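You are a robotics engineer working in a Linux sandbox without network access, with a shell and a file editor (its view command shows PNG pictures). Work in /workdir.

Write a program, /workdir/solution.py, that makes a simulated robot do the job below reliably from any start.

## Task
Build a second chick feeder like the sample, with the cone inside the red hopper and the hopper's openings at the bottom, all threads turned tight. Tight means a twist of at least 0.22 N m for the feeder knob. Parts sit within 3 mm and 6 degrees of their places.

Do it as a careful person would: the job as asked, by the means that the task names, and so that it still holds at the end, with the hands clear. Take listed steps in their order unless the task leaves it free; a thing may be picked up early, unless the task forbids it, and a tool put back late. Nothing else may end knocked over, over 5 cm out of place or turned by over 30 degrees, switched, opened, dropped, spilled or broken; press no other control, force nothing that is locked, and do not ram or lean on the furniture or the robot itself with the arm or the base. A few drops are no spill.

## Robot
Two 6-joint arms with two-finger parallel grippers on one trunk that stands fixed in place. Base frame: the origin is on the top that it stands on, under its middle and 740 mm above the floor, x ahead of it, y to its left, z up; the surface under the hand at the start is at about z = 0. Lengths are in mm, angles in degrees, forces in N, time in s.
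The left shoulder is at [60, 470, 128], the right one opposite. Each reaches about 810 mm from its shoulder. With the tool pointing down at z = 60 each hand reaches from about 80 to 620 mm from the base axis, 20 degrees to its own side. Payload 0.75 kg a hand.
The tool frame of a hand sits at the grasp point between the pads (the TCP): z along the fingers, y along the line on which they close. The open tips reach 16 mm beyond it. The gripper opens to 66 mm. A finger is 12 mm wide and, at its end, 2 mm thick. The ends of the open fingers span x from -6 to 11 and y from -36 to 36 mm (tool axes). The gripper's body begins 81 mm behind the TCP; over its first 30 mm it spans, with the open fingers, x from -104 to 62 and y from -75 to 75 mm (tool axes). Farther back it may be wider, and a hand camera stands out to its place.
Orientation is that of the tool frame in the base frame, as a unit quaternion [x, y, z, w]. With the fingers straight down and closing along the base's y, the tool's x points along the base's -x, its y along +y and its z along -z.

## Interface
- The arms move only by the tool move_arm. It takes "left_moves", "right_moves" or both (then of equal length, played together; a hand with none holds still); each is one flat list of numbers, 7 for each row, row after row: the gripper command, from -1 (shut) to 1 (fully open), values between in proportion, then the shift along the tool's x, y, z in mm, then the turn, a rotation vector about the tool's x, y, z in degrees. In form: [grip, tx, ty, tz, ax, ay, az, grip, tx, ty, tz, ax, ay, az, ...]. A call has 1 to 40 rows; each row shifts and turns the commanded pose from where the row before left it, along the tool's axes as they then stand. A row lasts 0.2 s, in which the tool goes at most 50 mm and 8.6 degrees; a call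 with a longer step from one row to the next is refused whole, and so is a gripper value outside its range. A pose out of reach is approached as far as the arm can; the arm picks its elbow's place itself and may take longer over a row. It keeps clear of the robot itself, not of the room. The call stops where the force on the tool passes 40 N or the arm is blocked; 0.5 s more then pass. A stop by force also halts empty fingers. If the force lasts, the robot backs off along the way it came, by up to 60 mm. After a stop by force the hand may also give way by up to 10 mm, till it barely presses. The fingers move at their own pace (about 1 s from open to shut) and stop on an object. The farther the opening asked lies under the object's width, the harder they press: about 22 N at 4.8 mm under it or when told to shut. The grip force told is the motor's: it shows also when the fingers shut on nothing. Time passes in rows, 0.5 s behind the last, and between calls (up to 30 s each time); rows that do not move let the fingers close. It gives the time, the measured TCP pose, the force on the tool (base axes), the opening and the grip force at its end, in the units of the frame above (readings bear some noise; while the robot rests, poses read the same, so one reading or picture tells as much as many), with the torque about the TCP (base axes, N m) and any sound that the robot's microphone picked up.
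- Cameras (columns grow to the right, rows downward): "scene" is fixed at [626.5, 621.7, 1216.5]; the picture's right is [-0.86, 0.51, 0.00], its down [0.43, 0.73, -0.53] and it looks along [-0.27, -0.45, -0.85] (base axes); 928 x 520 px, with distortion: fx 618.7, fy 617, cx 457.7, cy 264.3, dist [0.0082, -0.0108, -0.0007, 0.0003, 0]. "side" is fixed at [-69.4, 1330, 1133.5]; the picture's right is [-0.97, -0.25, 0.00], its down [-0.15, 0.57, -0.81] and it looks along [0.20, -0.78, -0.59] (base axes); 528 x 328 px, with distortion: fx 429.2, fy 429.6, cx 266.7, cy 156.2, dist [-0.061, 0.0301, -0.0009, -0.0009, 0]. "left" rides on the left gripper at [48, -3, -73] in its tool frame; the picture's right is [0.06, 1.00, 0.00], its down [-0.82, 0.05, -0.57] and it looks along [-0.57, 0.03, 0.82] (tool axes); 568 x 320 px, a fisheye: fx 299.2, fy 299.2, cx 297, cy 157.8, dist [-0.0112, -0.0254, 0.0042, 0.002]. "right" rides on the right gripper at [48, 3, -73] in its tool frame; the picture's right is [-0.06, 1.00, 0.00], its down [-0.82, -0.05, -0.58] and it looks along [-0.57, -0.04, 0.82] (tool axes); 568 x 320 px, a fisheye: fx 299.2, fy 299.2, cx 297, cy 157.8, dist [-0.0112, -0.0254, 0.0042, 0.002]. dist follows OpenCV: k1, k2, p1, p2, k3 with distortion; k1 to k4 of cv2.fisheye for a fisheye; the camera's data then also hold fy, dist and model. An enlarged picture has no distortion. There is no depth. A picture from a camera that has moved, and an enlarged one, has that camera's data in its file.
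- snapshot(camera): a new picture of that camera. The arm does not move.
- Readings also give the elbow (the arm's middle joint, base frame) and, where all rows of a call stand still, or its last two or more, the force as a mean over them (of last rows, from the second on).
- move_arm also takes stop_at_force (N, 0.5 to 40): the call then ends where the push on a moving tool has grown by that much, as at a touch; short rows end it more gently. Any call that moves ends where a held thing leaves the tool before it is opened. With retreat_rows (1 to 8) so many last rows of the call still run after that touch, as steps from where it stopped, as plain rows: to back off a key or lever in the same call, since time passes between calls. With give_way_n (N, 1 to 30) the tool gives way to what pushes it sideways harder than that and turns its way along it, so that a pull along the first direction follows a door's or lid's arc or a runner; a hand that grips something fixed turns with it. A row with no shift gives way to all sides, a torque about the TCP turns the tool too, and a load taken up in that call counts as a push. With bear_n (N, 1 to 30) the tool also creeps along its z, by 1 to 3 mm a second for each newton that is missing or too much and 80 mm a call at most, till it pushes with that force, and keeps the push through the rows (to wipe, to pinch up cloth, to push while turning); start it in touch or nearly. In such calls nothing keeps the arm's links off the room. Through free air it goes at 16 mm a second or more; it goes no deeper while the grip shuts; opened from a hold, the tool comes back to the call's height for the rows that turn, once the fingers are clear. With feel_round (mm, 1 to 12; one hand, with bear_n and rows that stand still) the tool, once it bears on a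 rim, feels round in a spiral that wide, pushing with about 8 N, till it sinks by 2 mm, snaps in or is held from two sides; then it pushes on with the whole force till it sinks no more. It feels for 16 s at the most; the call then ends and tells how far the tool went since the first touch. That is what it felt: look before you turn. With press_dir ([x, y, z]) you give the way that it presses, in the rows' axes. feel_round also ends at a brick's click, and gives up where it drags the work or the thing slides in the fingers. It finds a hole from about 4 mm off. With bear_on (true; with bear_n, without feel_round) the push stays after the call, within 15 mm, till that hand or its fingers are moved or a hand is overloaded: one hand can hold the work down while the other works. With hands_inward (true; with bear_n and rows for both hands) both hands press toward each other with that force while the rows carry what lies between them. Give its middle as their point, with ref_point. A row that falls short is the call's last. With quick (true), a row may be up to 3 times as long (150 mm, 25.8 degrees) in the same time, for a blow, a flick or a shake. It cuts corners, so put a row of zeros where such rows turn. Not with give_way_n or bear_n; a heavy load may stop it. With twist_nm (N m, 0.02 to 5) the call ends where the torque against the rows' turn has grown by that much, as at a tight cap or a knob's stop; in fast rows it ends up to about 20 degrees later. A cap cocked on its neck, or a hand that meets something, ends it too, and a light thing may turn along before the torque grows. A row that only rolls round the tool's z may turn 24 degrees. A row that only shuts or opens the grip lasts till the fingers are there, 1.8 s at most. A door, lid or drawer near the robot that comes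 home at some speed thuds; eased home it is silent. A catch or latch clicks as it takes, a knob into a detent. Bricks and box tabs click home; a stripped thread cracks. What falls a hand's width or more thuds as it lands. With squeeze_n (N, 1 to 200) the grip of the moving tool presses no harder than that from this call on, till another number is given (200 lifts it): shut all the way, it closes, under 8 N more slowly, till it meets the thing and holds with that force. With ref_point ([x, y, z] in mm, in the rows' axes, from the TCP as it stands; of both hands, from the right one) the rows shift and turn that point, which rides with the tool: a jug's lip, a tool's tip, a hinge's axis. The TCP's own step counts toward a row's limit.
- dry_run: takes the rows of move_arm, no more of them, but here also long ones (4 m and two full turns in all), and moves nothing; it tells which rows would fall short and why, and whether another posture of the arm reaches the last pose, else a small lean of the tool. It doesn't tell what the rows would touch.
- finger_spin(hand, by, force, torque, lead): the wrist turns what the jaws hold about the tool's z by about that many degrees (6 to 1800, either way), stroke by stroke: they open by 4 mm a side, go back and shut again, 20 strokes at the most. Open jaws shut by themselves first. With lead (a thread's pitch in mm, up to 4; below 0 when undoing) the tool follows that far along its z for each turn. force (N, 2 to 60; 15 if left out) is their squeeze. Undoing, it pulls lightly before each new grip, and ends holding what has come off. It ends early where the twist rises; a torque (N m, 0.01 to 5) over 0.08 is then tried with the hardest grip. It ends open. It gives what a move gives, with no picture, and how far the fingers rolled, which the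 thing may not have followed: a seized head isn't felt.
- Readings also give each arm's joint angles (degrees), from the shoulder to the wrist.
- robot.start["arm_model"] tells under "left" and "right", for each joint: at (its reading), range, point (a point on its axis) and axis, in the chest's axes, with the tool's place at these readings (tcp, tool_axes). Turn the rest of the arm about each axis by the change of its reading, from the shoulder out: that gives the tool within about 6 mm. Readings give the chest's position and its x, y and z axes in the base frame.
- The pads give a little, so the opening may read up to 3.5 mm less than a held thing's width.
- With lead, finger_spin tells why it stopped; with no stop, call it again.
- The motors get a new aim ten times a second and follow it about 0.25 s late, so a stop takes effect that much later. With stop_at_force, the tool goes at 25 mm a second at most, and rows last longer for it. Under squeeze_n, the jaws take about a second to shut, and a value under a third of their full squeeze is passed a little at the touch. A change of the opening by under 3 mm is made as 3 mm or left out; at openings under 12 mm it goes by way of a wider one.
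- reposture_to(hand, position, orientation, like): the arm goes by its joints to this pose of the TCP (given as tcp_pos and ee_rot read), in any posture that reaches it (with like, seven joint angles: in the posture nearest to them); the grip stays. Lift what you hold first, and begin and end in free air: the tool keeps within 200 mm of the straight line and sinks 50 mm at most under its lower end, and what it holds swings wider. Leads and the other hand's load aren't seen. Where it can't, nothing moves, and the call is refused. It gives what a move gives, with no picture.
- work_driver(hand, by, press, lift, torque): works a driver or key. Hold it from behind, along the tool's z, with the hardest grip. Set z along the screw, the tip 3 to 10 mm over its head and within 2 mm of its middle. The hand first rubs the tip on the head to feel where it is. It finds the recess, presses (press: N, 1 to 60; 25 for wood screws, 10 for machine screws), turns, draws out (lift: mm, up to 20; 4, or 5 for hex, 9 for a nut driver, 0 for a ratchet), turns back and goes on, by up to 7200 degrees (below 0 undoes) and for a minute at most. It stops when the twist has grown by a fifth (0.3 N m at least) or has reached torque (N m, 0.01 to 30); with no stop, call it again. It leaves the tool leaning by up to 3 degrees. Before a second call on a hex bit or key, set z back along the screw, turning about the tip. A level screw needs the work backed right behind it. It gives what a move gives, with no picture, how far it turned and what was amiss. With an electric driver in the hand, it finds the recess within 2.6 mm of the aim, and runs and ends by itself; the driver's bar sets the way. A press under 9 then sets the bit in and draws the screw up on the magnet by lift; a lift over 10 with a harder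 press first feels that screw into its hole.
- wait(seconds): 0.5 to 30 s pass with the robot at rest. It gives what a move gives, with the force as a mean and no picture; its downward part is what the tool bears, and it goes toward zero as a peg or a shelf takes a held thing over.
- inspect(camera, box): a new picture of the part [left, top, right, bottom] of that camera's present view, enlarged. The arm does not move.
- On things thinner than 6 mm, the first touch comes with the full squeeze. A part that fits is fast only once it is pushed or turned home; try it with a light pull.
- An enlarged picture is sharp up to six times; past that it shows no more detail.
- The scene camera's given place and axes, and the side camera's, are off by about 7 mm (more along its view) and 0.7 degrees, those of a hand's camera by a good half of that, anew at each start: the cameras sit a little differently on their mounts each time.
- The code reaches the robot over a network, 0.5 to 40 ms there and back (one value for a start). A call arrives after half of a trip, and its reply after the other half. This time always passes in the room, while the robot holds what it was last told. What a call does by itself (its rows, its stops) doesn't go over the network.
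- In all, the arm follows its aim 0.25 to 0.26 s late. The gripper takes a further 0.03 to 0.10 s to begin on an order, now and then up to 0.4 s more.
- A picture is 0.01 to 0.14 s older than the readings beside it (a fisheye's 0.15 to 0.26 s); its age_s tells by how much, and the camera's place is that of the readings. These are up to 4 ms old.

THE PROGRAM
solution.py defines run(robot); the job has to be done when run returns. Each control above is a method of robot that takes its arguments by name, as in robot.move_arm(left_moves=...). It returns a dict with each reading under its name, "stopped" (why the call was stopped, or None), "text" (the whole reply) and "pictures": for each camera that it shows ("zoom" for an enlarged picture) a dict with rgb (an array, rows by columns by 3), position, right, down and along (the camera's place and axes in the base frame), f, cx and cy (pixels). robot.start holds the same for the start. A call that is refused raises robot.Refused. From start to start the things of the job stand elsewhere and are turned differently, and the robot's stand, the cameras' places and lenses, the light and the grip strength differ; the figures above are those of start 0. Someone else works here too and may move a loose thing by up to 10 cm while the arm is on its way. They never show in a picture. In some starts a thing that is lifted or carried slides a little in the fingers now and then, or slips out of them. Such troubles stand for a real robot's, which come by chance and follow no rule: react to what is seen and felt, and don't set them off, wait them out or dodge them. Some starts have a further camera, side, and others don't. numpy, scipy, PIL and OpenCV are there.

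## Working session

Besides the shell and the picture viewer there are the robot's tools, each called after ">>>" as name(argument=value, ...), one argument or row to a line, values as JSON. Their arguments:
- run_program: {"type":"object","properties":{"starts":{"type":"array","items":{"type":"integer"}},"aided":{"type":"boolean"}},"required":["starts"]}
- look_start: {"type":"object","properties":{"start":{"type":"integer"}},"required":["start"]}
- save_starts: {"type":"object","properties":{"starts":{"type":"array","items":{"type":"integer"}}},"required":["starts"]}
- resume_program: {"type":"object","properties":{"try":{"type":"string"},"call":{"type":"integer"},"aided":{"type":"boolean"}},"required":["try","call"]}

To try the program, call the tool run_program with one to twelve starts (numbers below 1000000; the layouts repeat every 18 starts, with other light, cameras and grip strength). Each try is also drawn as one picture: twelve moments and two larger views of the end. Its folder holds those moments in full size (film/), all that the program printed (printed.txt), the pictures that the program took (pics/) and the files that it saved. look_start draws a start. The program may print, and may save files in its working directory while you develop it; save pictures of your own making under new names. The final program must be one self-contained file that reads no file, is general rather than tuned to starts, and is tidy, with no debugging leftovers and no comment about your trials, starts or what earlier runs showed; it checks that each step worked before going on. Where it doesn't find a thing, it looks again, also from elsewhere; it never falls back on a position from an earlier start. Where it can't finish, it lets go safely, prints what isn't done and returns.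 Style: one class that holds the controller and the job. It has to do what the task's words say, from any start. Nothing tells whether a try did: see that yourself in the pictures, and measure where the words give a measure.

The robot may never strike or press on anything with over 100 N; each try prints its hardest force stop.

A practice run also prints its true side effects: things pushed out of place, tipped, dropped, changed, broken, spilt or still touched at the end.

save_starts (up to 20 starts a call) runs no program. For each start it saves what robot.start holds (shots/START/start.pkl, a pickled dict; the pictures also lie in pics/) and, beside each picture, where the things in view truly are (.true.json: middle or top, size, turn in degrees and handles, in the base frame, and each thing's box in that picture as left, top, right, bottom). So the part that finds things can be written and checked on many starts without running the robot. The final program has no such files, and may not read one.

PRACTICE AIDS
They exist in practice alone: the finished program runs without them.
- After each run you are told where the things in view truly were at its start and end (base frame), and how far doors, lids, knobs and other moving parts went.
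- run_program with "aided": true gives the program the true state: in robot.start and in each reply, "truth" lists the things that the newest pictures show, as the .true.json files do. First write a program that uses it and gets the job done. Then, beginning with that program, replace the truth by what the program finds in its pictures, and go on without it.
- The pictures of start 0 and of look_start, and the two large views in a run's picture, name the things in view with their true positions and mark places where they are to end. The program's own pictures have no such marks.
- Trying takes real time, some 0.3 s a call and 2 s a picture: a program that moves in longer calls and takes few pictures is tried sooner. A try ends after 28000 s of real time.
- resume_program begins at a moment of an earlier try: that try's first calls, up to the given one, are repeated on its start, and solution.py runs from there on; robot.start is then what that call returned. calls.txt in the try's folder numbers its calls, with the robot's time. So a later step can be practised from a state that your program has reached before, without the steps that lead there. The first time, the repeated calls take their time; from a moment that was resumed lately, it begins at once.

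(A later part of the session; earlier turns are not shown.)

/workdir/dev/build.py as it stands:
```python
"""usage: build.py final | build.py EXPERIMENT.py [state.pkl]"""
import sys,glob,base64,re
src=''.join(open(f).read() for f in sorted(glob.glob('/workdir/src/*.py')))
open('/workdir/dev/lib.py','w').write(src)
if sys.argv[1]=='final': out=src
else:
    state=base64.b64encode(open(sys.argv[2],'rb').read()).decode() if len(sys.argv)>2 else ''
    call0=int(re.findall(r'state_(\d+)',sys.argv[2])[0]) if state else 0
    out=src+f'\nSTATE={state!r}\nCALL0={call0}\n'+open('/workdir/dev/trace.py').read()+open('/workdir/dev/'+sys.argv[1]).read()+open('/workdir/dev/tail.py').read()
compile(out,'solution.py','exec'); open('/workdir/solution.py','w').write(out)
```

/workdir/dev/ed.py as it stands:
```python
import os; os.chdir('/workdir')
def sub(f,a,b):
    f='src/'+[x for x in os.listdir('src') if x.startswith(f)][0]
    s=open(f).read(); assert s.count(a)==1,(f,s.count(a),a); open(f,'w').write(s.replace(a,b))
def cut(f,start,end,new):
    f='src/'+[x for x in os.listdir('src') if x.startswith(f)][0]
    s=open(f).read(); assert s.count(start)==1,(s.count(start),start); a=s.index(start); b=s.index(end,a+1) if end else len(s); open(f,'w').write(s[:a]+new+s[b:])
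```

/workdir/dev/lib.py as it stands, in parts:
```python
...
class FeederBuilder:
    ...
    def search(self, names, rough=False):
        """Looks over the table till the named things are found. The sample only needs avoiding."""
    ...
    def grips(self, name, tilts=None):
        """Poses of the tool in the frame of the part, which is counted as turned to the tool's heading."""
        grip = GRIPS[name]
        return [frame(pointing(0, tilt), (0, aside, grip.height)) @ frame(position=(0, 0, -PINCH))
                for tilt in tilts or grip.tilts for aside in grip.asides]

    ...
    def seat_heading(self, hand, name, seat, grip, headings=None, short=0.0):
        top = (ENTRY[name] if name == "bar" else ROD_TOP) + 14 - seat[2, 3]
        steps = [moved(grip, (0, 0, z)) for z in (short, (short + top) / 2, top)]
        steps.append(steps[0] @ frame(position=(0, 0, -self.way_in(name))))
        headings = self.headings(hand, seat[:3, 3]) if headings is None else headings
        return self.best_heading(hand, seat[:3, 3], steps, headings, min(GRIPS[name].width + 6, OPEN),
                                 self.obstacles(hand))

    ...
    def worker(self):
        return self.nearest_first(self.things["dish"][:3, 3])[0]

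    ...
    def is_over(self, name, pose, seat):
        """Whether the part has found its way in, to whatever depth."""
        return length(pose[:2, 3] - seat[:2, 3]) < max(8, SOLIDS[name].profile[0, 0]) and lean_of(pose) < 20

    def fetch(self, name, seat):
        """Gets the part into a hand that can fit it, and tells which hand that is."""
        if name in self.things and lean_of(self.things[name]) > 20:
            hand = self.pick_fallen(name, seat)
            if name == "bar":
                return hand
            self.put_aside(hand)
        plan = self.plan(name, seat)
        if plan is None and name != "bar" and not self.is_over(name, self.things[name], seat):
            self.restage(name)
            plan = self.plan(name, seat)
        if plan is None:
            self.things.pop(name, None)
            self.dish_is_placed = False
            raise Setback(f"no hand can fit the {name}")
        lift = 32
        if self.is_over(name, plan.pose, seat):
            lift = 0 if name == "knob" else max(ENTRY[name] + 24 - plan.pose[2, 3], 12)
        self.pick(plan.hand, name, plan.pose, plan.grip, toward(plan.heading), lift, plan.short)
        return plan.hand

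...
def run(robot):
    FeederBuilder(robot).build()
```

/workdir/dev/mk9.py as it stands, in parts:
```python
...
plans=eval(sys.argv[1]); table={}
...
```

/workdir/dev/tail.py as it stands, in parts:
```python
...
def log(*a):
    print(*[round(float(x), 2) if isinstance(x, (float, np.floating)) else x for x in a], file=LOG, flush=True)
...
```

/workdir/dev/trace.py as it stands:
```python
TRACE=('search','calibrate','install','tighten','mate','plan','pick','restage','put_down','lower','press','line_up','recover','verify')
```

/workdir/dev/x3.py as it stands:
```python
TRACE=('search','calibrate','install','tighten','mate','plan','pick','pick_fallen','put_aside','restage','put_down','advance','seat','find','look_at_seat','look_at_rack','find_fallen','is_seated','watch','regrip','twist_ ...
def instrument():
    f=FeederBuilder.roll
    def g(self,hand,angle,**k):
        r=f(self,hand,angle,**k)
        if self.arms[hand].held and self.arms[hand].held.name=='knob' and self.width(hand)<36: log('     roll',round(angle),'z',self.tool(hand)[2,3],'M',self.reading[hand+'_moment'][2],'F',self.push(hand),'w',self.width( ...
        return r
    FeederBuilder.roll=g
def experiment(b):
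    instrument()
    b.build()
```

```bash
cd /workdir/dev; cat > e14.py <<'EOF'
from ed import *
sub('z_','''        if plan is None and name != "bar" and not self.is_over(name, self.things[name], seat):
''','''        if plan is None and name != "bar" and not self.is_over(name, self.things[name], seat) and any(
                self.seat_heading(self.worker(), name, seat, grip).room > -np.inf for grip in self.grips(name)):
''')
EOF
python3 e14.py; python3 build.py x3.py; cp -r ../src src_040; nohup python3 mc.py 200 216 m > mc_m.txt 2>&1 &
cd /workdir/dev; nohup python3 mc.py 2000 180 d > mc_d.txt 2>&1 &
cd /workdir; echo == 59; grep -n -B8 -A25 "RAISED.*ring isn't betw" runs/040_start59/log.txt | cut -c1-150 | head -50; echo == 61;  grep -n -B4 -A12 "RAISED mate.*cone isn't betw" runs/040_start61/log.txt | cut -c1-150 | head -30
```

```text
== 59
220-[405 t586] pick right ring [ 339. -212.   -1.] [-7. 57. 18.]  32 0
221-   fit72 ring 0.86 n408 [ 340.1 -214.5    0.9] yaw 112.4 lean 0.7 d [ 0.9 -2.4  1.9]
222-   fit73 ring 0.88 n328 [ 339.8 -214.7    1.2] yaw 112.4 lean 0.8 d [-0.3 -0.2  0.3]
223-[412 t604] advance right [ 321. -160.   19.]  8 
224-    -> -0.6 tool [ 321.1 -159.9   19.2] F [-1.8 -1.3  1. ] w 66.0
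225-    -> None tool [ 321.6 -161.7   50.9] F [-0.1 -0.4 -3.6] w 55.6 part [ 339.4 -216.3   32.3] yaw 111.7 lean 0.7
226-[419 t614] mate right [ 0.  0. 90.]
227-   STOPPED move_arm stopped in row 4 (right hand): the held thing left the tool; the commanded pose is now the measured one
228:   RAISED mate the ring isn't between the fingers any more
229:   RAISED install the ring isn't between the fingers any more
230-[420 t615] install ring [ 0.  0. 90.]
231-[423 t619] find ring [ 0.  0. 90.]
232-[425 t624] find_fallen right  ring
233-   anyhow74 ring 0s
234-   anyhow75 ring 0s
235-   fit76 ring 0.85 n563 [ 341.8 -211.8   -0.7] yaw -144.3 lean 0.1 d [ 0.9 -5.7 -0.7]
236-   -> find False
237-[426 t624] plan ring [252.  51.  90.]
238-   -> right tilt 50.0 aside 57.3 short 0 merit 16.31 head 12.49
239-[426 t624] pick right ring [ 342. -212.   -1.] [-7. 57. 18.]  32 0
240-   fit77 ring 0.88 n421 [ 341.2 -214.2    1.1] yaw -144.1 lean 0.7 d [-0.5 -2.3  1.8]
241-   fit78 ring 0.89 n325 [ 341.2 -214.     1.5] yaw -144.1 lean 0.8 d [-0.1  0.2  0.4]
242-[432 t635] advance right [ 322. -159.   20.]  8 
243-    -> 0.5 tool [ 322.4 -159.9   20.5] F [-0.4 -2.   1.9] w 63.7
244-    -> None tool [ 322.8 -159.2   52.4] F [ 0.7  0.  -5. ] w 55.1 part [ 341.4 -214.8   32.7] yaw -144.4 lean 0.9
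245-[439 t644] mate right [ 0.  0. 90.]
246-   fit79 ring 0.82 n178 [  9.5 -57.   18.4] yaw -34.2 lean 129.9 d [-1.2  1.4  1. ]
247-[442 t656] watch right
248-   fit80 bar+cone+dish 0.83 n898 [251.5  51.3   0.3] yaw 123.3 lean 0.3 d [-0.1  0.   0.1]
249-   fit81 ring 0.76 n106 [246.2  54.1 177.5] yaw -132.5 lean 1.0 d [-2.3  0.6 -2.6]
250-[447 t663] watch right
251-   fit82 bar+cone+dish 0.86 n641 [251.5  51.4   0.3] yaw 123.3 lean 0.3 d [0. 0. 0.]
252-   fit83 ring 0.80 n209 [251.   51.8 120.1] yaw -133.8 lean 0.4 d [0.  1.2 0.3]
253-[449 t663] advance right [225.  99. 128.] 
254-    -> -1.6 tool [224.   98.3 126.9] F [ 0.  -0.5 -0.5] w 55.1 part [251.   50.5 105.7] yaw -133.6 lean 0.3
== 61
65-    -> None tool [409.1 208.5  80.4] F [ 0.1 -0.9 -3. ] w 16.1 part [407.6 204.   33.1] yaw -112.7 lean 0.4
66-[130 t236] mate left [ 0.  0. 10.]
67-   STOPPED move_arm stopped in row 9 (left hand): the held thing left the tool; the commanded pose is now the measured one
68-   TEXT 131 heard: thud
69:   RAISED mate the cone isn't between the fingers any more
70-   RAISED install the cone isn't between the fingers any more
71-[131 t239] install cone [ 0.  0. 10.]
72-[134 t243] find cone [ 0.  0. 10.]
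73-[136 t246] find_fallen left  cone
74-   anyhow46 cone 1s [440. 288.  14.] [599.   8.  16.] [649. -23.  18.]
75-   fit47 cone 1.00 n172 [455.2 305.4  23.2] yaw 46.7 lean 108.7 d [ 0.6 -0.   1.9]
76-   fit48 cone 0.48 n138 [576.4  -6.9  17.3] yaw -95.8 lean 100.5 d [-10.3   4.9  -3.5]
77-   fit49 cone 0.18 n175 [629.  -35.5  25.1] yaw -150.4 lean 107.8 d [-0.7 -0.8 -0.1]
78-   -> find_fallen 1.0 [455.2 305.4  23.2] yaw 46.7 lean 108.7
79-   fit50 cone 0.12 n174 [441.  289.2  -0.1] yaw -176.6 lean 0.1 d [-4.7  0.4 -0.1]
80-   -> find False
81-[140 t246] pick_fallen cone [321.  53.  10.]
```

```bash
cd /workdir; python3 - <<'EOF'
import numpy as np,subprocess
r=np.random.default_rng(7); plans={}
sets=[(0,8,10),(9,11,3),(8,10,6),(0,9,11),(8,11,2),(9,10,5)]
for i,s in enumerate([0,2,3,5,6,7,8,9,11,12,13,15]):
    plans[s]={int(k):int(r.integers(13,32 if 0<k<8 else 50)) for k in sets[i%6]}
print(plans); subprocess.run(['python3','dev/mk9.py',repr(plans)])
EOF
python3 dev/build.py x9.py
```

```text
{0: {0: 47, 8: 36, 10: 38}, 2: {9: 46, 11: 34, 3: 27}, 3: {8: 43, 10: 21, 6: 14}, 5: {0: 24, 9: 23, 11: 45}, 6: {8: 46, 11: 13, 2: 22}, 7: {9: 43, 10: 17, 5: 28}, 8: {0: 17, 8: 30, 10: 43}, 9: {9: 24, 11: 25, 3: 18}, 11: {8: 39, 10: 22, 6: 31}, 12: {0: 29, 9: 30, 11: 31}, 13: {8: 34, 11: 33, 2: 22}, 15: {9: 49, 10: 42, 5: 28}}
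```

>>> run_program(
  starts=[0,2,3,5,6,7,8,9,11,12,13,15],
  aided=true,
)

```text
start 0: the program ran to its end; ended at 1395 s after 856 calls; force stops 0; side effects: none; picture: runs/041_start0/film.png
truly, at the start (base frame, mm): feeder dish middle [454.0, -128.0, 83.0], turned 85.0 degrees; guard bar middle [313.0, 325.0, 51.0], turned -90.0 degrees; guard bar middle [313.0, 275.0, 51.0], turned -90.0 degrees; guard bar middle [313.0, 225.0, 51.0], turned -90.0 degrees; guard bar middle [313.0, 175.0, 51.0], turned -90.0 degrees; guard bar middle [257.0, 300.0, 51.0], turned -90.0 degrees; guard bar middle [257.0, 250.0, 51.0], turned -90.0 degrees; guard bar middle [257.0, 200.0, 51.0], turned -90.0 degrees; spreader cone middle [406.0, 189.0, 24.0], turned -44.0 degrees; guard ring middle [194.0, -271.0, 6.0], turned 143.0 degrees; hopper tube middle [482.0, 387.0, 63.0], turned -151.0 degrees; hopper lid middle [227.0, -59.0, 12.0], turned -122.0 degrees; feeder knob middle [360.0, -393.0, 16.0], turned -58.0 degrees; sample feeder middle [620.0, 140.0, 91.0], turned -80.0 degrees; sample sign middle [610.0, -90.0, 30.0], turned -94.0 degrees
truly, at the end (base frame, mm): feeder dish middle [311.0, 46.0, 83.0], turned 58.0 degrees; guard bar middle [253.0, 10.0, 59.0], turned -137.0 degrees; guard bar middle [246.0, 69.0, 59.0], turned 158.0 degrees; guard bar middle [289.0, 112.0, 59.0], turned -133.0 degrees; guard bar middle [348.0, 104.0, 59.0], turned -148.0 degrees; guard bar middle [303.0, -22.0, 59.0], turned 142.0 degrees; guard bar middle [360.0, -3.0, 59.0], turned -102.0 degrees; guard bar middle [380.0, 54.0, 59.0], turned 176.0 degrees; spreader cone middle [311.0, 46.0, 34.0], turned 59.0 degrees; guard ring middle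 [312.0, 46.0, 96.0], turned 109.0 degrees; hopper tube middle [311.0, 45.0, 72.0], turned 109.0 degrees; hopper lid middle [312.0, 45.0, 139.0], turned -145.0 degrees; feeder knob middle [311.0, 46.0, 166.0], turned -147.0 degrees
Setback: the cone isn't between the fingers any more.
Setback: the ring isn't between the fingers any more.
Setback: the lid isn't between the fingers any more.
The feeder is built and its knob is tight.

start 2: the program ran to its end; ended at 1384 s after 792 calls; force stops 0; side effects: none; picture: runs/041_start2/film.png
truly, at the start (base frame, mm): feeder dish middle [315.0, 35.0, 83.0], turned -158.0 degrees; guard bar middle [313.0, 325.0, 51.0], turned -90.0 degrees; guard bar middle [313.0, 275.0, 51.0], turned -90.0 degrees; guard bar middle [313.0, 225.0, 51.0], turned -90.0 degrees; guard bar middle [313.0, 175.0, 51.0], turned -90.0 degrees; guard bar middle [257.0, 300.0, 51.0], turned -90.0 degrees; guard bar middle [257.0, 250.0, 51.0], turned -90.0 degrees; guard bar middle [257.0, 200.0, 51.0], turned -90.0 degrees; spreader cone middle [437.0, 209.0, 24.0], turned -30.0 degrees; guard ring middle [340.0, -353.0, 6.0], turned -91.0 degrees; hopper tube middle [136.0, 163.0, 63.0], turned -101.0 degrees; hopper lid middle [299.0, -159.0, 12.0], turned 77.0 degrees; feeder knob middle [439.0, -139.0, 16.0], turned 159.0 degrees; sample feeder middle [620.0, 140.0, 91.0], turned -80.0 degrees; sample sign middle [610.0, -90.0, 30.0], turned -94.0 degrees
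truly, at the end (base frame, mm): feeder dish middle [316.0, 35.0, 83.0], turned -158.0 degrees; guard bar middle [298.0, -29.0, 59.0], turned -61.0 degrees; guard bar middle [254.0, 11.0, 60.0], turned -164.0 degrees; guard bar middle [258.0, 71.0, 60.0], turned -95.0 degrees; guard bar middle [387.0, 32.0, 59.0], turned -78.0 degrees; guard bar middle [357.0, -19.0, 59.0], turned -125.0 degrees; guard bar middle [348.0, 30.0, 28.0], turned 87.0 degrees; guard bar middle [364.0, 89.0, 59.0], turned -132.0 degrees; spreader cone middle [316.0, 35.0, 34.0], turned 22.0 degrees; guard ring middle [321.0, 39.0, 97.0], turned -55.0 degrees; hopper tube middle [302.0, 24.0, 151.0], turned -68.0 degrees; hopper lid middle [299.0, -159.0, 12.0], turned 77.0 degrees; feeder knob middle [439.0, -139.0, 16.0], turned 159.0 degrees
Setback: the bar isn't between the fingers any more.
Setback: the bar isn't where it was.
SKIP bar
Setback: the tube isn't between the fingers any more.
Setback: the dish isn't where it was.
Setback: the dish can't be found.
Setback: the dish can't be found.
Setback: the dish can't be found.
Setback: the dish can't be found.
Not done. Still to fit: tube, lid, knob.

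start 3: the program ran to its end; ended at 1279 s after 756 calls; force stops 0; side effects: none; picture: runs/041_start3/film.png
truly, at the start (base frame, mm): feeder dish middle [277.0, -94.0, 83.0], turned 60.0 degrees; guard bar middle [263.0, 275.0, 51.0], turned -90.0 degrees; guard bar middle [263.0, 225.0, 51.0], turned -90.0 degrees; guard bar middle [263.0, 175.0, 51.0], turned -90.0 degrees; guard bar middle [263.0, 125.0, 51.0], turned -90.0 degrees; guard bar middle [207.0, 250.0, 51.0], turned -90.0 degrees; guard bar middle [207.0, 200.0, 51.0], turned -90.0 degrees; guard bar middle [207.0, 150.0, 51.0], turned -90.0 degrees; spreader cone middle [422.0, 143.0, 24.0], turned 139.0 degrees; guard ring middle [245.0, -361.0, 6.0], turned 97.0 degrees; hopper tube middle [103.0, 304.0, 63.0], turned -121.0 degrees; hopper lid middle [441.0, -265.0, 12.0], turned 61.0 degrees; feeder knob middle [455.0, -153.0, 16.0], turned -115.0 degrees; sample feeder middle [570.0, 90.0, 91.0], turned -80.0 degrees; sample sign middle [560.0, -140.0, 30.0], turned -94.0 degrees
truly, at the end (base frame, mm): feeder dish middle [183.0, -26.0, 83.0], turned 75.0 degrees; guard bar middle [139.0, -78.0, 59.0], turned -131.0 degrees; guard bar middle [115.0, -23.0, 59.0], turned -78.0 degrees; guard bar middle [142.0, 29.0, 59.0], turned -113.0 degrees; guard bar middle [197.0, -93.0, 59.0], turned -92.0 degrees; guard bar middle [245.0, -58.0, 59.0], turned -88.0 degrees; guard bar middle [247.0, 2.0, 59.0], turned -157.0 degrees; guard bar middle [202.0, 41.0, 59.0], turned -91.0 degrees; spreader cone middle [184.0, -27.0, 34.0], turned 154.0 degrees; guard ring middle [185.0, -25.0, 104.0], turned 177.0 degrees; hopper tube middle [103.0, 304.0, 63.0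], turned -121.0 degrees; hopper lid middle [441.0, -265.0, 12.0], turned 61.0 degrees; feeder knob middle [455.0, -153.0, 16.0], turned -115.0 degrees; oyster shell tin middle [648.0, 273.0, 593.0], turned -80.0 degrees
Setback: the bar isn't between the fingers any more.
Setback: the ring isn't between the fingers any more.
Setback: the dish isn't where it was.
Setback: the dish can't be found.
Setback: the dish can't be found.
Setback: the dish can't be found.
Setback: the dish can't be found.
Not done. Still to fit: ring, tube, lid, knob.

start 5: the program ran to its end; ended at 1398 s after 858 calls; force stops 0; side effects: none; picture: runs/041_start5/film.png
truly, at the start (base frame, mm): feeder dish middle [297.0, 47.0, 83.0], turned -32.0 degrees; guard bar middle [313.0, 375.0, 51.0], turned -90.0 degrees; guard bar middle [313.0, 325.0, 51.0], turned -90.0 degrees; guard bar middle [313.0, 275.0, 51.0], turned -90.0 degrees; guard bar middle [313.0, 225.0, 51.0], turned -90.0 degrees; guard bar middle [257.0, 350.0, 51.0], turned -90.0 degrees; guard bar middle [257.0, 300.0, 51.0], turned -90.0 degrees; guard bar middle [257.0, 250.0, 51.0], turned -90.0 degrees; spreader cone middle [449.0, 214.0, 24.0], turned -46.0 degrees; guard ring middle [330.0, -215.0, 6.0], turned 112.0 degrees; hopper tube middle [401.0, 344.0, 63.0], turned -109.0 degrees; hopper lid middle [510.0, 17.0, 12.0], turned 36.0 degrees; feeder knob middle [521.0, -134.0, 16.0], turned -129.0 degrees; sample sign middle [610.0, -40.0, 30.0], turned -94.0 degrees; sample feeder middle [620.0, 190.0, 91.0], turned -80.0 degrees
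truly, at the end (base frame, mm): feeder dish middle [251.0, 98.0, 83.0], turned 138.0 degrees; guard bar middle [307.0, 138.0, 59.0], turned 35.0 degrees; guard bar middle [183.0, 86.0, 59.0], turned 134.0 degrees; guard bar middle [218.0, 38.0, 59.0], turned 51.0 degrees; guard bar middle [278.0, 34.0, 59.0], turned 63.0 degrees; guard bar middle [255.0, 167.0, 59.0], turned 91.0 degrees; guard bar middle [199.0, 144.0, 59.0], turned 65.0 degrees; guard bar middle [318.0, 79.0, 59.0], turned 101.0 degrees; spreader cone middle [251.0, 99.0, 34.0], turned 118.0 degrees; guard ring middle [251.0, 97.0, 96.0], turned 36.0 degrees; hopper tube middle [251.0, 98.0, 72.0], turned 23.0 degrees; hopper lid middle [251.0, 98.0, 139.0], turned -169.0 degrees; feeder knob middle [251.0, 98.0, 166.0], turned -150.0 degrees
Setback: the cone isn't between the fingers any more.
Setback: the tube isn't between the fingers any more.
Setback: the knob isn't between the fingers any more.
The feeder is built and its knob is tight.

start 6: the program ran to its end; ended at 1268 s after 750 calls; force stops 0; side effects: none; picture: runs/041_start6/film.png
truly, at the start (base frame, mm): feeder dish middle [227.0, 48.0, 83.0], turned -88.0 degrees; guard bar middle [313.0, 425.0, 51.0], turned -90.0 degrees; guard bar middle [313.0, 375.0, 51.0], turned -90.0 degrees; guard bar middle [313.0, 325.0, 51.0], turned -90.0 degrees; guard bar middle [313.0, 275.0, 51.0], turned -90.0 degrees; guard bar middle [257.0, 400.0, 51.0], turned -90.0 degrees; guard bar middle [257.0, 350.0, 51.0], turned -90.0 degrees; guard bar middle [257.0, 300.0, 51.0], turned -90.0 degrees; spreader cone middle [418.0, 226.0, 24.0], turned -173.0 degrees; guard ring middle [411.0, -294.0, 6.0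], turned 19.0 degrees; hopper tube middle [137.0, 331.0, 63.0], turned 161.0 degrees; hopper lid middle [415.0, 68.0, 12.0], turned -77.0 degrees; feeder knob middle [523.0, 20.0, 16.0], turned -76.0 degrees; sample sign middle [610.0, 10.0, 30.0], turned -94.0 degrees; sample feeder middle [620.0, 240.0, 91.0], turned -80.0 degrees
truly, at the end (base frame, mm): feeder dish middle [266.0, 22.0, 83.0], turned -88.0 degrees; guard bar middle [214.0, -24.0, 59.0], turned -139.0 degrees; guard bar middle [199.0, 35.0, 59.0], turned -79.0 degrees; guard bar middle [294.0, 85.0, 59.0], turned -102.0 degrees; guard bar middle [234.0, 83.0, 59.0], turned -119.0 degrees; guard bar middle [269.0, -47.0, 59.0], turned -90.0 degrees; guard bar middle [322.0, -19.0, 59.0], turned -4.0 degrees; guard bar middle [333.0, 40.0, 59.0], turned -61.0 degrees; spreader cone middle [267.0, 22.0, 34.0], turned -167.0 degrees; guard ring middle [267.0, 22.0, 96.0], turned 67.0 degrees; hopper tube middle [137.0, 331.0, 63.0], turned 161.0 degrees; hopper lid middle [415.0, 68.0, 12.0], turned -77.0 degrees; feeder knob middle [523.0, 20.0, 16.0], turned -76.0 degrees; sample feeder middle [620.0, 240.0, 91.0], turned -80.0 degrees
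Setback: the bar isn't between the fingers any more.
Setback: the ring isn't between the fingers any more.
Setback: the dish isn't where it was.
Setback: the dish can't be found.
Setback: the dish can't be found.
Setback: the dish can't be found.
Setback: the dish can't be found.
Not done. Still to fit: ring, tube, lid, knob.

start 7: the program ran to its end; ended at 1618 s after 916 calls; force stops 0; side effects: none; picture: runs/041_start7/film.png
truly, at the start (base frame, mm): feeder dish middle [359.0, 39.0, 83.0], turned -66.0 degrees; guard bar middle [313.0, 375.0, 51.0], turned -90.0 degrees; guard bar middle [313.0, 325.0, 51.0], turned -90.0 degrees; guard bar middle [313.0, 275.0, 51.0], turned -90.0 degrees; guard bar middle [313.0, 225.0, 51.0], turned -90.0 degrees; guard bar middle [257.0, 350.0, 51.0], turned -90.0 degrees; guard bar middle [257.0, 300.0, 51.0], turned -90.0 degrees; guard bar middle [257.0, 250.0, 51.0], turned -90.0 degrees; spreader cone middle [408.0, 203.0, 24.0], turned 2.0 degrees; guard ring middle [294.0, -259.0, 6.0], turned 142.0 degrees; hopper tube middle [407.0, 362.0, 63.0], turned -98.0 degrees; hopper lid middle [594.0, -230.0, 12.0], turned -130.0 degrees; feeder knob middle [528.0, 51.0, 16.0], turned 100.0 degrees; sample sign middle [610.0, -40.0, 30.0], turned -94.0 degrees; sample feeder middle [620.0, 190.0, 91.0], turned -80.0 degrees
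truly, at the end (base frame, mm): feeder dish middle [326.0, 53.0, 83.0], turned -69.0 degrees; guard bar middle [292.0, -7.0, 59.0], turned -109.0 degrees; guard bar middle [384.0, 91.0, 59.0], turned -35.0 degrees; guard bar middle [258.0, 43.0, 59.0], turned 6.0 degrees; guard bar middle [276.0, 100.0, 59.0], turned -120.0 degrees; guard bar middle [351.0, -12.0, 59.0], turned -59.0 degrees; guard bar middle [392.0, 32.0, 59.0], turned -86.0 degrees; guard bar middle [299.0, 41.0, 27.0], turned 50.0 degrees; spreader cone middle [327.0, 53.0, 34.0], turned 42.0 degrees; guard ring middle [327.0, 53.0, 96.0], turned -172.0 degrees; hopper tube middle [407.0, 362.0, 63.0], turned -98.0 degrees; hopper lid middle [594.0, -230.0, 12.0], turned -130.0 degrees; feeder knob middle [528.0, 51.0, 16.0], turned 100.0 degrees
Setback: the bar isn't between the fingers any more.
Setback: the bar isn't where it was.
Setback: the bar isn't where it was.
Setback: the bar isn't where it was.
Setback: the bar isn't where it was.
SKIP bar
Setback: the ring isn't seen on its seat.
Setback: the dish isn't where it was.
Setback: the dish can't be found.
Setback: the dish can't be found.
Setback: the dish can't be found.
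Setback: the dish can't be found.
Not done. Still to fit: ring, tube, lid, knob.

start 8: the program ran to its end; ended at 888 s after 568 calls; force stops 0; side effects: none; picture: runs/041_start8/film.png
truly, at the start (base frame, mm): feeder dish middle [244.0, -47.0, 83.0], turned -97.0 degrees; guard bar middle [263.0, 325.0, 51.0], turned -90.0 degrees; guard bar middle [263.0, 275.0, 51.0], turned -90.0 degrees; guard bar middle [263.0, 225.0, 51.0], turned -90.0 degrees; guard bar middle [263.0, 175.0, 51.0], turned -90.0 degrees; guard bar middle [207.0, 300.0, 51.0], turned -90.0 degrees; guard bar middle [207.0, 250.0, 51.0], turned -90.0 degrees; guard bar middle [207.0, 200.0, 51.0], turned -90.0 degrees; spreader cone middle [377.0, 222.0, 24.0], turned 83.0 degrees; guard ring middle [316.0, -312.0, 6.0], turned -95.0 degrees; hopper tube middle [121.0, 173.0, 63.0], turned 104.0 degrees; hopper lid middle [461.0, -39.0, 12.0], turned -126.0 degrees; feeder knob middle [452.0, -259.0, 16.0], turned 73.0 degrees; sample feeder middle [570.0, 140.0, 91.0], turned -80.0 degrees; sample sign middle [560.0, -90.0, 30.0], turned -94.0 degrees
truly, at the end (base frame, mm): feeder dish middle [247.0, -43.0, 83.0], turned -96.0 degrees; guard bar middle [189.0, -79.0, 59.0], turned -101.0 degrees; guard bar middle [182.0, -20.0, 59.0], turned -77.0 degrees; guard bar middle [224.0, 23.0, 59.0], turned -108.0 degrees; guard bar middle [295.0, -87.0, 60.0], turned -102.0 degrees; guard bar middle [316.0, -35.0, 59.0], turned -148.0 degrees; guard bar middle [284.0, 16.0, 59.0], turned -127.0 degrees; guard bar middle [238.0, -108.0, 60.0], turned -131.0 degrees; spreader cone middle [247.0, -44.0, 34.0], turned 165.0 degrees; guard ring middle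 [282.0, -124.0, 72.0], turned -26.0 degrees; hopper tube middle [121.0, 173.0, 63.0], turned 104.0 degrees; hopper lid middle [461.0, -39.0, 12.0], turned -126.0 degrees; feeder knob middle [452.0, -259.0, 16.0], turned 73.0 degrees
Setback: the cone isn't between the fingers any more.
Setback: the ring isn't where it was.
Setback: the ring isn't between the fingers any more.
Setback: the dish isn't where it was.
Setback: the dish isn't where it was.
Setback: the dish isn't where it was.
Setback: the dish isn't where it was.
Not done. Still to fit: ring, tube, lid, knob.

start 9: the program ran to its end; ended at 738 s after 501 calls; force stops 1, the hardest at 40 N; side effects: newfeeder bar0 is still touched; newfeeder dish is still touched; picture: runs/041_start9/film.png
truly, at the start (base frame, mm): feeder dish middle [381.0, 58.0, 83.0], turned -179.0 degrees; guard bar middle [313.0, 375.0, 51.0], turned -90.0 degrees; guard bar middle [313.0, 325.0, 51.0], turned -90.0 degrees; guard bar middle [313.0, 275.0, 51.0], turned -90.0 degrees; guard bar middle [313.0, 225.0, 51.0], turned -90.0 degrees; guard bar middle [257.0, 350.0, 51.0], turned -90.0 degrees; guard bar middle [257.0, 300.0, 51.0], turned -90.0 degrees; guard bar middle [257.0, 250.0, 51.0], turned -90.0 degrees; spreader cone middle [417.0, 208.0, 24.0], turned 85.0 degrees; guard ring middle [259.0, -184.0, 6.0], turned -7.0 degrees; hopper tube middle [406.0, 315.0, 63.0], turned -87.0 degrees; hopper lid middle [228.0, 137.0, 12.0], turned 25.0 degrees; feeder knob middle [504.0, -63.0, 16.0], turned -93.0 degrees; sample sign middle [610.0, -40.0, 30.0], turned -94.0 degrees; sample feeder middle [620.0, 190.0, 91.0], turned -80.0 degrees
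truly, at the end (base frame, mm): feeder dish middle [125.0, -72.0, 83.0], turned 171.0 degrees; guard bar middle [92.0, -111.0, 163.0], turned 134.0 degrees; guard bar middle [314.0, 324.0, 51.0], turned -90.0 degrees; guard bar middle [313.0, 275.0, 51.0], turned -90.0 degrees; guard bar middle [313.0, 225.0, 51.0], turned -90.0 degrees; guard bar middle [130.0, -140.0, 59.0], turned -89.0 degrees; guard bar middle [182.0, -111.0, 59.0], turned -102.0 degrees; guard bar middle [256.0, 249.0, 51.0], turned -90.0 degrees; spreader cone middle [125.0, -71.0, 34.0], turned -11.0 degrees; guard ring middle [259.0, -184.0, 6.0], turned -7.0 degrees; hopper tube middle [406.0, 315.0, 63.0], turned -87.0 degrees; hopper lid middle [228.0, 137.0, 12.0], turned 25.0 degrees; feeder knob middle [504.0, -63.0, 16.0], turned -93.0 degrees
Setback: the bar isn't between the fingers any more.
Setback: the fingers didn't get round the bar.
Setback: the fingers didn't get round the bar.
Setback: the bar doesn't find its way in.
Setback: the bar doesn't find its way in.
Setback: the bar can't be set down there.
Setback: the bar can't be set down there.
Setback: the dish isn't where it was.
SKIP bar
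 "solution.py", line 1572, in next_seat
    socket = max(free, key=lambda socket: self.distance(hand, carry(self.things["dish"], (*socket, 0))))
  File "solution.py", line 1572, in <lambda>
    socket = max(free, key=lambda socket: self.distance(hand, carry(self.things["dish"], (*socket, 0))))
                                                                    ~~~~~~~~~~~^^^^^^^^
KeyError: 'dish'

start 11: the program ran to its end; ended at 1507 s after 820 calls; force stops 0; side effects: none; picture: runs/041_start11/film.png
truly, at the start (base frame, mm): feeder dish middle [276.0, 35.0, 83.0], turned 8.0 degrees; guard bar middle [313.0, 325.0, 51.0], turned -90.0 degrees; guard bar middle [313.0, 275.0, 51.0], turned -90.0 degrees; guard bar middle [313.0, 225.0, 51.0], turned -90.0 degrees; guard bar middle [313.0, 175.0, 51.0], turned -90.0 degrees; guard bar middle [257.0, 300.0, 51.0], turned -90.0 degrees; guard bar middle [257.0, 250.0, 51.0], turned -90.0 degrees; guard bar middle [257.0, 200.0, 51.0], turned -90.0 degrees; spreader cone middle [435.0, 246.0, 24.0], turned -178.0 degrees; guard ring middle [179.0, -248.0, 6.0], turned 166.0 degrees; hopper tube middle [96.0, 228.0, 63.0], turned 173.0 degrees; hopper lid middle [435.0, -22.0, 12.0], turned -96.0 degrees; feeder knob middle [329.0, -313.0, 16.0], turned 163.0 degrees; sample sign middle [610.0, -90.0, 30.0], turned -94.0 degrees; sample feeder middle [620.0, 140.0, 91.0], turned -80.0 degrees
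truly, at the end (base frame, mm): feeder dish middle [276.0, 37.0, 83.0], turned 9.0 degrees; guard bar middle [271.0, -32.0, 59.0], turned -98.0 degrees; guard bar middle [219.0, -3.0, 59.0], turned -150.0 degrees; guard bar middle [258.0, 60.0, 25.0], turned -58.0 degrees; guard bar middle [210.0, 57.0, 59.0], turned -111.0 degrees; guard bar middle [327.0, -10.0, 59.0], turned -110.0 degrees; guard bar middle [344.0, 47.0, 59.0], turned -57.0 degrees; guard bar middle [311.0, 97.0, 59.0], turned -121.0 degrees; spreader cone middle [277.0, 36.0, 34.0], turned -103.0 degrees; guard ring middle [279.0, 42.0, 112.0], turned 162.0 degrees; hopper tube middle [96.0, 228.0, 63.0], turned 173.0 degrees; hopper lid middle [435.0, -22.0, 12.0], turned -96.0 degrees; feeder knob middle [329.0, -313.0, 16.0], turned 163.0 degrees
Setback: the cone isn't between the fingers any more.
Setback: the bar isn't between the fingers any more.
Setback: the bar isn't where it was.
Setback: no hand can get at the fallen bar.
SKIP bar
Setback: the ring isn't between the fingers any more.
Setback: the dish isn't where it was.
Setback: the dish can't be found.
Setback: the dish can't be found.
Setback: the dish can't be found.
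Setback: the dish can't be found.
Not done. Still to fit: ring, tube, lid, knob.

start 12: the program ran to its end; ended at 1749 s after 1028 calls; force stops 0; side effects: none; picture: runs/041_start12/film.png
truly, at the start (base frame, mm): feeder dish middle [324.0, 13.0, 83.0], turned 121.0 degrees; guard bar middle [313.0, 325.0, 51.0], turned -90.0 degrees; guard bar middle [313.0, 275.0, 51.0], turned -90.0 degrees; guard bar middle [313.0, 225.0, 51.0], turned -90.0 degrees; guard bar middle [313.0, 175.0, 51.0], turned -90.0 degrees; guard bar middle [257.0, 300.0, 51.0], turned -90.0 degrees; guard bar middle [257.0, 250.0, 51.0], turned -90.0 degrees; guard bar middle [257.0, 200.0, 51.0], turned -90.0 degrees; spreader cone middle [480.0, 320.0, 24.0], turned 129.0 degrees; guard ring middle [228.0, -245.0, 6.0], turned -99.0 degrees; hopper tube middle [219.0, 373.0, 63.0], turned 88.0 degrees; hopper lid middle [522.0, -334.0, 12.0], turned -121.0 degrees; feeder knob middle [504.0, -55.0, 16.0], turned -9.0 degrees; sample feeder middle [620.0, 140.0, 91.0], turned -80.0 degrees; sample sign middle [610.0, -90.0, 30.0], turned -94.0 degrees
truly, at the end (base frame, mm): feeder dish middle [249.0, 38.0, 83.0], turned 148.0 degrees; guard bar middle [318.0, 31.0, 59.0], turned -77.0 degrees; guard bar middle [298.0, 87.0, 59.0], turned -32.0 degrees; guard bar middle [242.0, 106.0, 59.0], turned -90.0 degrees; guard bar middle [191.0, 75.0, 59.0], turned -74.0 degrees; guard bar middle [286.0, -20.0, 59.0], turned -55.0 degrees; guard bar middle [227.0, -27.0, 59.0], turned -99.0 degrees; guard bar middle [185.0, 15.0, 59.0], turned -47.0 degrees; spreader cone middle [250.0, 39.0, 34.0], turned 147.0 degrees; guard ring middle [250.0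, 39.0, 96.0], turned -57.0 degrees; hopper tube middle [249.0, 38.0, 72.0], turned -98.0 degrees; hopper lid middle [249.0, 38.0, 139.0], turned -31.0 degrees; feeder knob middle [249.0, 38.0, 166.0], turned 153.0 degrees
Setback: the cone isn't between the fingers any more.
Setback: the cone isn't between the fingers any more.
Setback: the cone isn't between the fingers any more.
Setback: the ring isn't between the fingers any more.
Setback: the tube isn't between the fingers any more.
Setback: the knob isn't between the fingers any more.
The feeder is built and its knob is tight.

start 13: the program ran to its end; ended at 902 s after 560 calls; force stops 0; side effects: none; picture: runs/041_start13/film.png
truly, at the start (base frame, mm): feeder dish middle [98.0, -186.0, 83.0], turned -71.0 degrees; guard bar middle [263.0, 175.0, 51.0], turned -90.0 degrees; guard bar middle [263.0, 125.0, 51.0], turned -90.0 degrees; guard bar middle [263.0, 75.0, 51.0], turned -90.0 degrees; guard bar middle [263.0, 25.0, 51.0], turned -90.0 degrees; guard bar middle [207.0, 150.0, 51.0], turned -90.0 degrees; guard bar middle [207.0, 100.0, 51.0], turned -90.0 degrees; guard bar middle [207.0, 50.0, 51.0], turned -90.0 degrees; spreader cone middle [409.0, 41.0, 24.0], turned 169.0 degrees; guard ring middle [341.0, -537.0, 6.0], turned -19.0 degrees; hopper tube middle [347.0, 196.0, 63.0], turned 133.0 degrees; hopper lid middle [287.0, -89.0, 12.0], turned 100.0 degrees; feeder knob middle [341.0, -255.0, 16.0], turned 102.0 degrees; sample sign middle [560.0, -240.0, 30.0], turned -94.0 degrees
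truly, at the end (base frame, mm): feeder dish middle [143.0, -108.0, 83.0], turned -76.0 degrees; guard bar middle [99.0, -55.0, 59.0], turned -91.0 degrees; guard bar middle [157.0, -41.0, 59.0], turned -110.0 degrees; guard bar middle [205.0, -137.0, 59.0], turned -50.0 degrees; guard bar middle [158.0, -176.0, 59.0], turned -86.0 degrees; guard bar middle [204.0, -78.0, 59.0], turned -130.0 degrees; guard bar middle [74.0, -109.0, 59.0], turned -107.0 degrees; guard bar middle [100.0, -162.0, 59.0], turned -85.0 degrees; spreader cone middle [143.0, -107.0, 34.0], turned -107.0 degrees; guard ring middle [348.0, -298.0, 22.0], turned 24.0 degrees; hopper tube middle [347.0, 196.0, 63.0], turned 133.0 degrees; hopper lid middle [287.0, -89.0, 12.0], turned 100.0 degrees; feeder knob middle [339.0, -218.0, 16.0], turned 94.0 degrees; sample sign middle [560.0, -240.0, 30.0], turned -94.0 degrees
Setback: the bar isn't between the fingers any more.
Setback: the fingers didn't get round the bar.
Setback: the fingers didn't get round the bar.
Setback: the ring isn't between the fingers any more.
Not done. Still to fit: ring, tube, lid, knob.

start 15: the program ran to its end; ended at 1288 s after 786 calls; force stops 0; side effects: none; picture: runs/041_start15/film.png
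truly, at the start (base frame, mm): feeder dish middle [345.0, 79.0, 83.0], turned 9.0 degrees; guard bar middle [313.0, 375.0, 51.0], turned -90.0 degrees; guard bar middle [313.0, 325.0, 51.0], turned -90.0 degrees; guard bar middle [313.0, 275.0, 51.0], turned -90.0 degrees; guard bar middle [313.0, 225.0, 51.0], turned -90.0 degrees; guard bar middle [257.0, 350.0, 51.0], turned -90.0 degrees; guard bar middle [257.0, 300.0, 51.0], turned -90.0 degrees; guard bar middle [257.0, 250.0, 51.0], turned -90.0 degrees; spreader cone middle [411.0, 323.0, 24.0], turned -146.0 degrees; guard ring middle [135.0, -195.0, 6.0], turned 11.0 degrees; hopper tube middle [82.0, 84.0, 63.0], turned -43.0 degrees; hopper lid middle [430.0, -134.0, 12.0], turned -13.0 degrees; feeder knob middle [532.0, -144.0, 16.0], turned -104.0 degrees; sample sign middle [610.0, -40.0, 30.0], turned -94.0 degrees; sample feeder middle [620.0, 190.0, 91.0], turned -80.0 degrees
truly, at the end (base frame, mm): feeder dish middle [341.0, 93.0, 83.0], turned -45.0 degrees; guard bar middle [391.0, 45.0, 59.0], turned -110.0 degrees; guard bar middle [276.0, 116.0, 59.0], turned 170.0 degrees; guard bar middle [318.0, 158.0, 59.0], turned -135.0 degrees; guard bar middle [377.0, 152.0, 59.0], turned -152.0 degrees; guard bar middle [333.0, 25.0, 59.0], turned -168.0 degrees; guard bar middle [283.0, 56.0, 59.0], turned -147.0 degrees; guard bar middle [410.0, 101.0, 59.0], turned 129.0 degrees; spreader cone middle [341.0, 94.0, 34.0], turned 141.0 degrees; guard ring middle [341.0, 93.0, 96.0], turned -45.0 degrees; hopper tube middle [341.0, 94.0, 72.0], turned -66.0 degrees; hopper lid middle [341.0, 93.0, 139.0], turned -46.0 degrees; feeder knob middle [341.0, 93.0, 166.0], turned -86.0 degrees
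Setback: the cone isn't between the fingers any more.
Setback: the bar isn't between the fingers any more.
Setback: the ring isn't between the fingers any more.
Setback: the ring isn't between the fingers any more.
Setback: the tube isn't between the fingers any more.
Setback: the lid isn't between the fingers any more.
The feeder is built and its knob is tight.
```

```bash
cd /workdir; python3 - <<'EOF'
import glob,re
for f in sorted(glob.glob('runs/*/log.txt')):
    L=open(f).read().split('\n')
    for i,l in enumerate(L):
        if 'held thing left' in l:
            prev=[x for x in L[:i] if x.startswith('[')]
            pk=[x for x in prev if '] pick ' in x][-1]
            n=int(re.match(r'\[(\d+)',prev[-1])[1]); nxt=[x for x in L[i:] if x.startswith('[')]
            print(f[5:16],pk.split()[4],'| last:',prev[-1][:28],'| row',re.search(r'row (\d+)',l)[1],'| next',nxt[0][:12] if nxt else '')
EOF
for f in dev/mc_m.txt dev/mc_d.txt; do awk '{print $2}' $f | sort | uniq -c | tr '\n' ' '; echo; done; grep -h FAIL dev/mc_?.txt | sed "s/Setback: //g; s/'Not done. Still to fit: [^']*'//" | cut -c1-330
```

```text
      1 FAIL       9 meh     109 ok 
      2 FAIL       2 meh     102 ok 
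2005 FAIL 34s ['no hand can get at the fallen tube.', ] ['put dish [333.3  64.3]', 'dropped tube@9 [446.3 135.8  28. ] lean 90 axis [ 0.3 -0.9]'] dish [333.3  64.3]
2095 FAIL 12s ['no hand can get at the fallen knob.', ] ['put dish [323.6  54.4]', 'dropped lid@10 [ 612.8 -220.9   29. ] lean 90 axis [ 0.1 -1. ]', 'put lid [158.8  14.8]', 'dropped knob@11 [472.1 107.7  14.5] lean 180 axis [0. 0.]'] dish [323.6  54.4]
301 FAIL 10s ["the left hand can't reach its goal.", ] ['put dish [ 129.7 -103.9]', 'moved dish@9 [ 129.7 -103.9]->[  84.9 -165.2]', 'put tube [120.  -14.8]'] dish [  84.9 -165.2]Traceback (most recent call last):
  File "<stdin>", line 7, in <module>
IndexError: list index out of range
```

```bash
cd /workdir; for r in 2 7 11; do echo == $r; grep -A22 "DROP bar" runs/041_start$r/log.txt | grep -v "RAISED \(mate\|install\|pick_fallen\|lay_handy\)" | cut -c1-125; done
```

```text
== 2
   DROP bar [329.9 145.4 217.6] yaw -48.2 lean 0.7
   TEXT 220 heard: thud
[221 t338] install bar [-62. -30.  12.]
[224 t343] find bar [-62. -30.  12.]
[224 t343] look_at_seat bar [-62. -30.  12.]
   fit48 bar+cone+dish 0.85 n438 [321.1  40.1   0. ] yaw 150.9 lean 0.3 d [-0.3 -0.7 -1.7]
[226 t346] is_seated left bar [-62. -30.  12.]
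   fit49 bar 0.07 n181 [390.8  35.7  15.2] yaw 150.9 lean 0.6 d [0.4 0.  3.1]
   -> is_seated False
   fit50 bar 0.19 n111 [378.9  35.   -1.8] yaw 151.4 lean 5.8 d [-13.3  -4.8 -20.2]
   fit51 bar+cone+dish 0.87 n623 [321.   38.9   0.7] yaw 150.5 lean 0.1 d [-0.1 -0.9  0.9]
[231 t356] is_seated right bar [-62. -30.  12.]
   fit52 bar 0.06 n145 [389.7  34.9  -2.6] yaw 150.6 lean 1.0 d [ -0.   -0.4 -15.2]
   -> is_seated False
   fit53 bar 0.12 n135 [390.3  31.1  18.5] yaw 150.6 lean 2.9 d [ 0.3 -1.1 -0.1]
   -> look_at_seat False
[233 t356] look_at_rack
   fit54 bar 0.08 n171 [318.7 325.    3.1] yaw -0.2 lean 0.5 d [ 2.1 -1.6  0.1]
   fit55 bar 0.04 n183 [257.  249.2   3.4] yaw -0.2 lean 0.7 d [-3.3 -2.8  0.1]
   fit56 bar 0.08 n175 [258.5 301.1   3.3] yaw -0.2 lean 0.3 d [-2.4 -0.5 -0.1]
[240 t367] find_fallen left  bar
== 7
   DROP bar [271.4  93.  208.4] yaw -27.5 lean 0.5
   TEXT 342 heard: thud
[343 t506] install bar [43. 54. 12.]
[346 t511] find bar [43. 54. 12.]
[346 t511] look_at_seat bar [43. 54. 12.]
   fit72 bar+cone+dish 0.79 n609 [328.   53.7   0.3] yaw 136.9 lean 0.1 d [ 0.8 -1.5  0.4]
[348 t516] is_seated left bar [43. 54. 12.]
   fit73 bar 0.19 n179 [262.   43.8  14.3] yaw 136.9 lean 0.7 d [2.  0.8 2. ]
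   -> is_seated False
   fit74 bar 0.29 n142 [265.3  48.   17.6] yaw 136.8 lean 0.6 d [ 5.3  4.  -0.7]
   fit75 bar+cone+dish 0.84 n707 [328.1  56.    0.7] yaw 137.2 lean 0.2 d [0.4 2.4 0.4]
[353 t526] is_seated right bar [43. 54. 12.]
   fit76 bar 0.17 n179 [262.   44.8  14.8] yaw 137.2 lean 0.6 d [ 2.2 -1.2  1.9]
   -> is_seated False
   fit77 bar 0.24 n129 [248.8  48.4  -1.1] yaw 137.2 lean 2.2 d [-12.8   1.9 -20. ]
   -> look_at_seat False
[358 t536] find_fallen left  bar
   anyhow78 bar 2s
   anyhow79 bar 2s [332. 135.  62.] [331. 131.  24.] [310.  67.  60.]
   fit80 bar 0.36 n101 [332.9 134.8  18.8] yaw 0.3 lean 3.7 d [ 3.3 -1.5  3.5]
   fit81 bar 0.16 n140 [381.5 116.8  28.6] yaw -16.6 lean 90.9 d [ 5.1 -3.1  3.7]
== 11
   DROP bar [207.4  61.4 129.7] yaw -55.2 lean 0.7
   TEXT 382 heard: thud
[383 t544] install bar [43. 54. 12.]
[386 t549] find bar [43. 54. 12.]
[386 t549] look_at_seat bar [43. 54. 12.]
   fit72 bar+cone+dish 0.79 n645 [276.4  36.6   0.7] yaw 111.1 lean 0.3 d [ 1.  -1.   0.7]
[388 t552] is_seated left bar [43. 54. 12.]
   fit73 bar 0.24 n180 [211.5  58.1  17.4] yaw 111.1 lean 0.8 d [1.3 0.5 4.7]
   -> is_seated False
   fit74 bar 0.26 n120 [207.7  52.4  33.9] yaw 111.2 lean 6.9 d [-8.5 -4.6 14.9]
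   fit75 bar+cone+dish 0.83 n698 [275.9  40.4   0.6] yaw 111.1 lean 0.2 d [-0.5  4.2  0. ]
[393 t564] is_seated right bar [43. 54. 12.]
   fit76 bar 0.19 n183 [210.4  61.4  16. ] yaw 111.1 lean 0.9 d [ 1.  -0.2  3.6]
   -> is_seated False
   fit77 bar 0.20 n142 [219.1  60.1  19. ] yaw 111.2 lean 2.5 d [ 7.7 -2.5  0.5]
   -> look_at_seat False
[398 t575] find_fallen left  bar
   anyhow78 bar 1s
   anyhow79 bar 3s [324.  65.  27.] [287.  85.  22.]
   fit80 bar 0.20 n127 [277.2  61.2  29.5] yaw -177.0 lean 91.7 d [-0.1 -0.6  1.5]
   fit81 bar 0.32 n111 [251.1  65.3  34.1] yaw -141.5 lean 114.2 d [ 4.7 -6.  -7.4]
```

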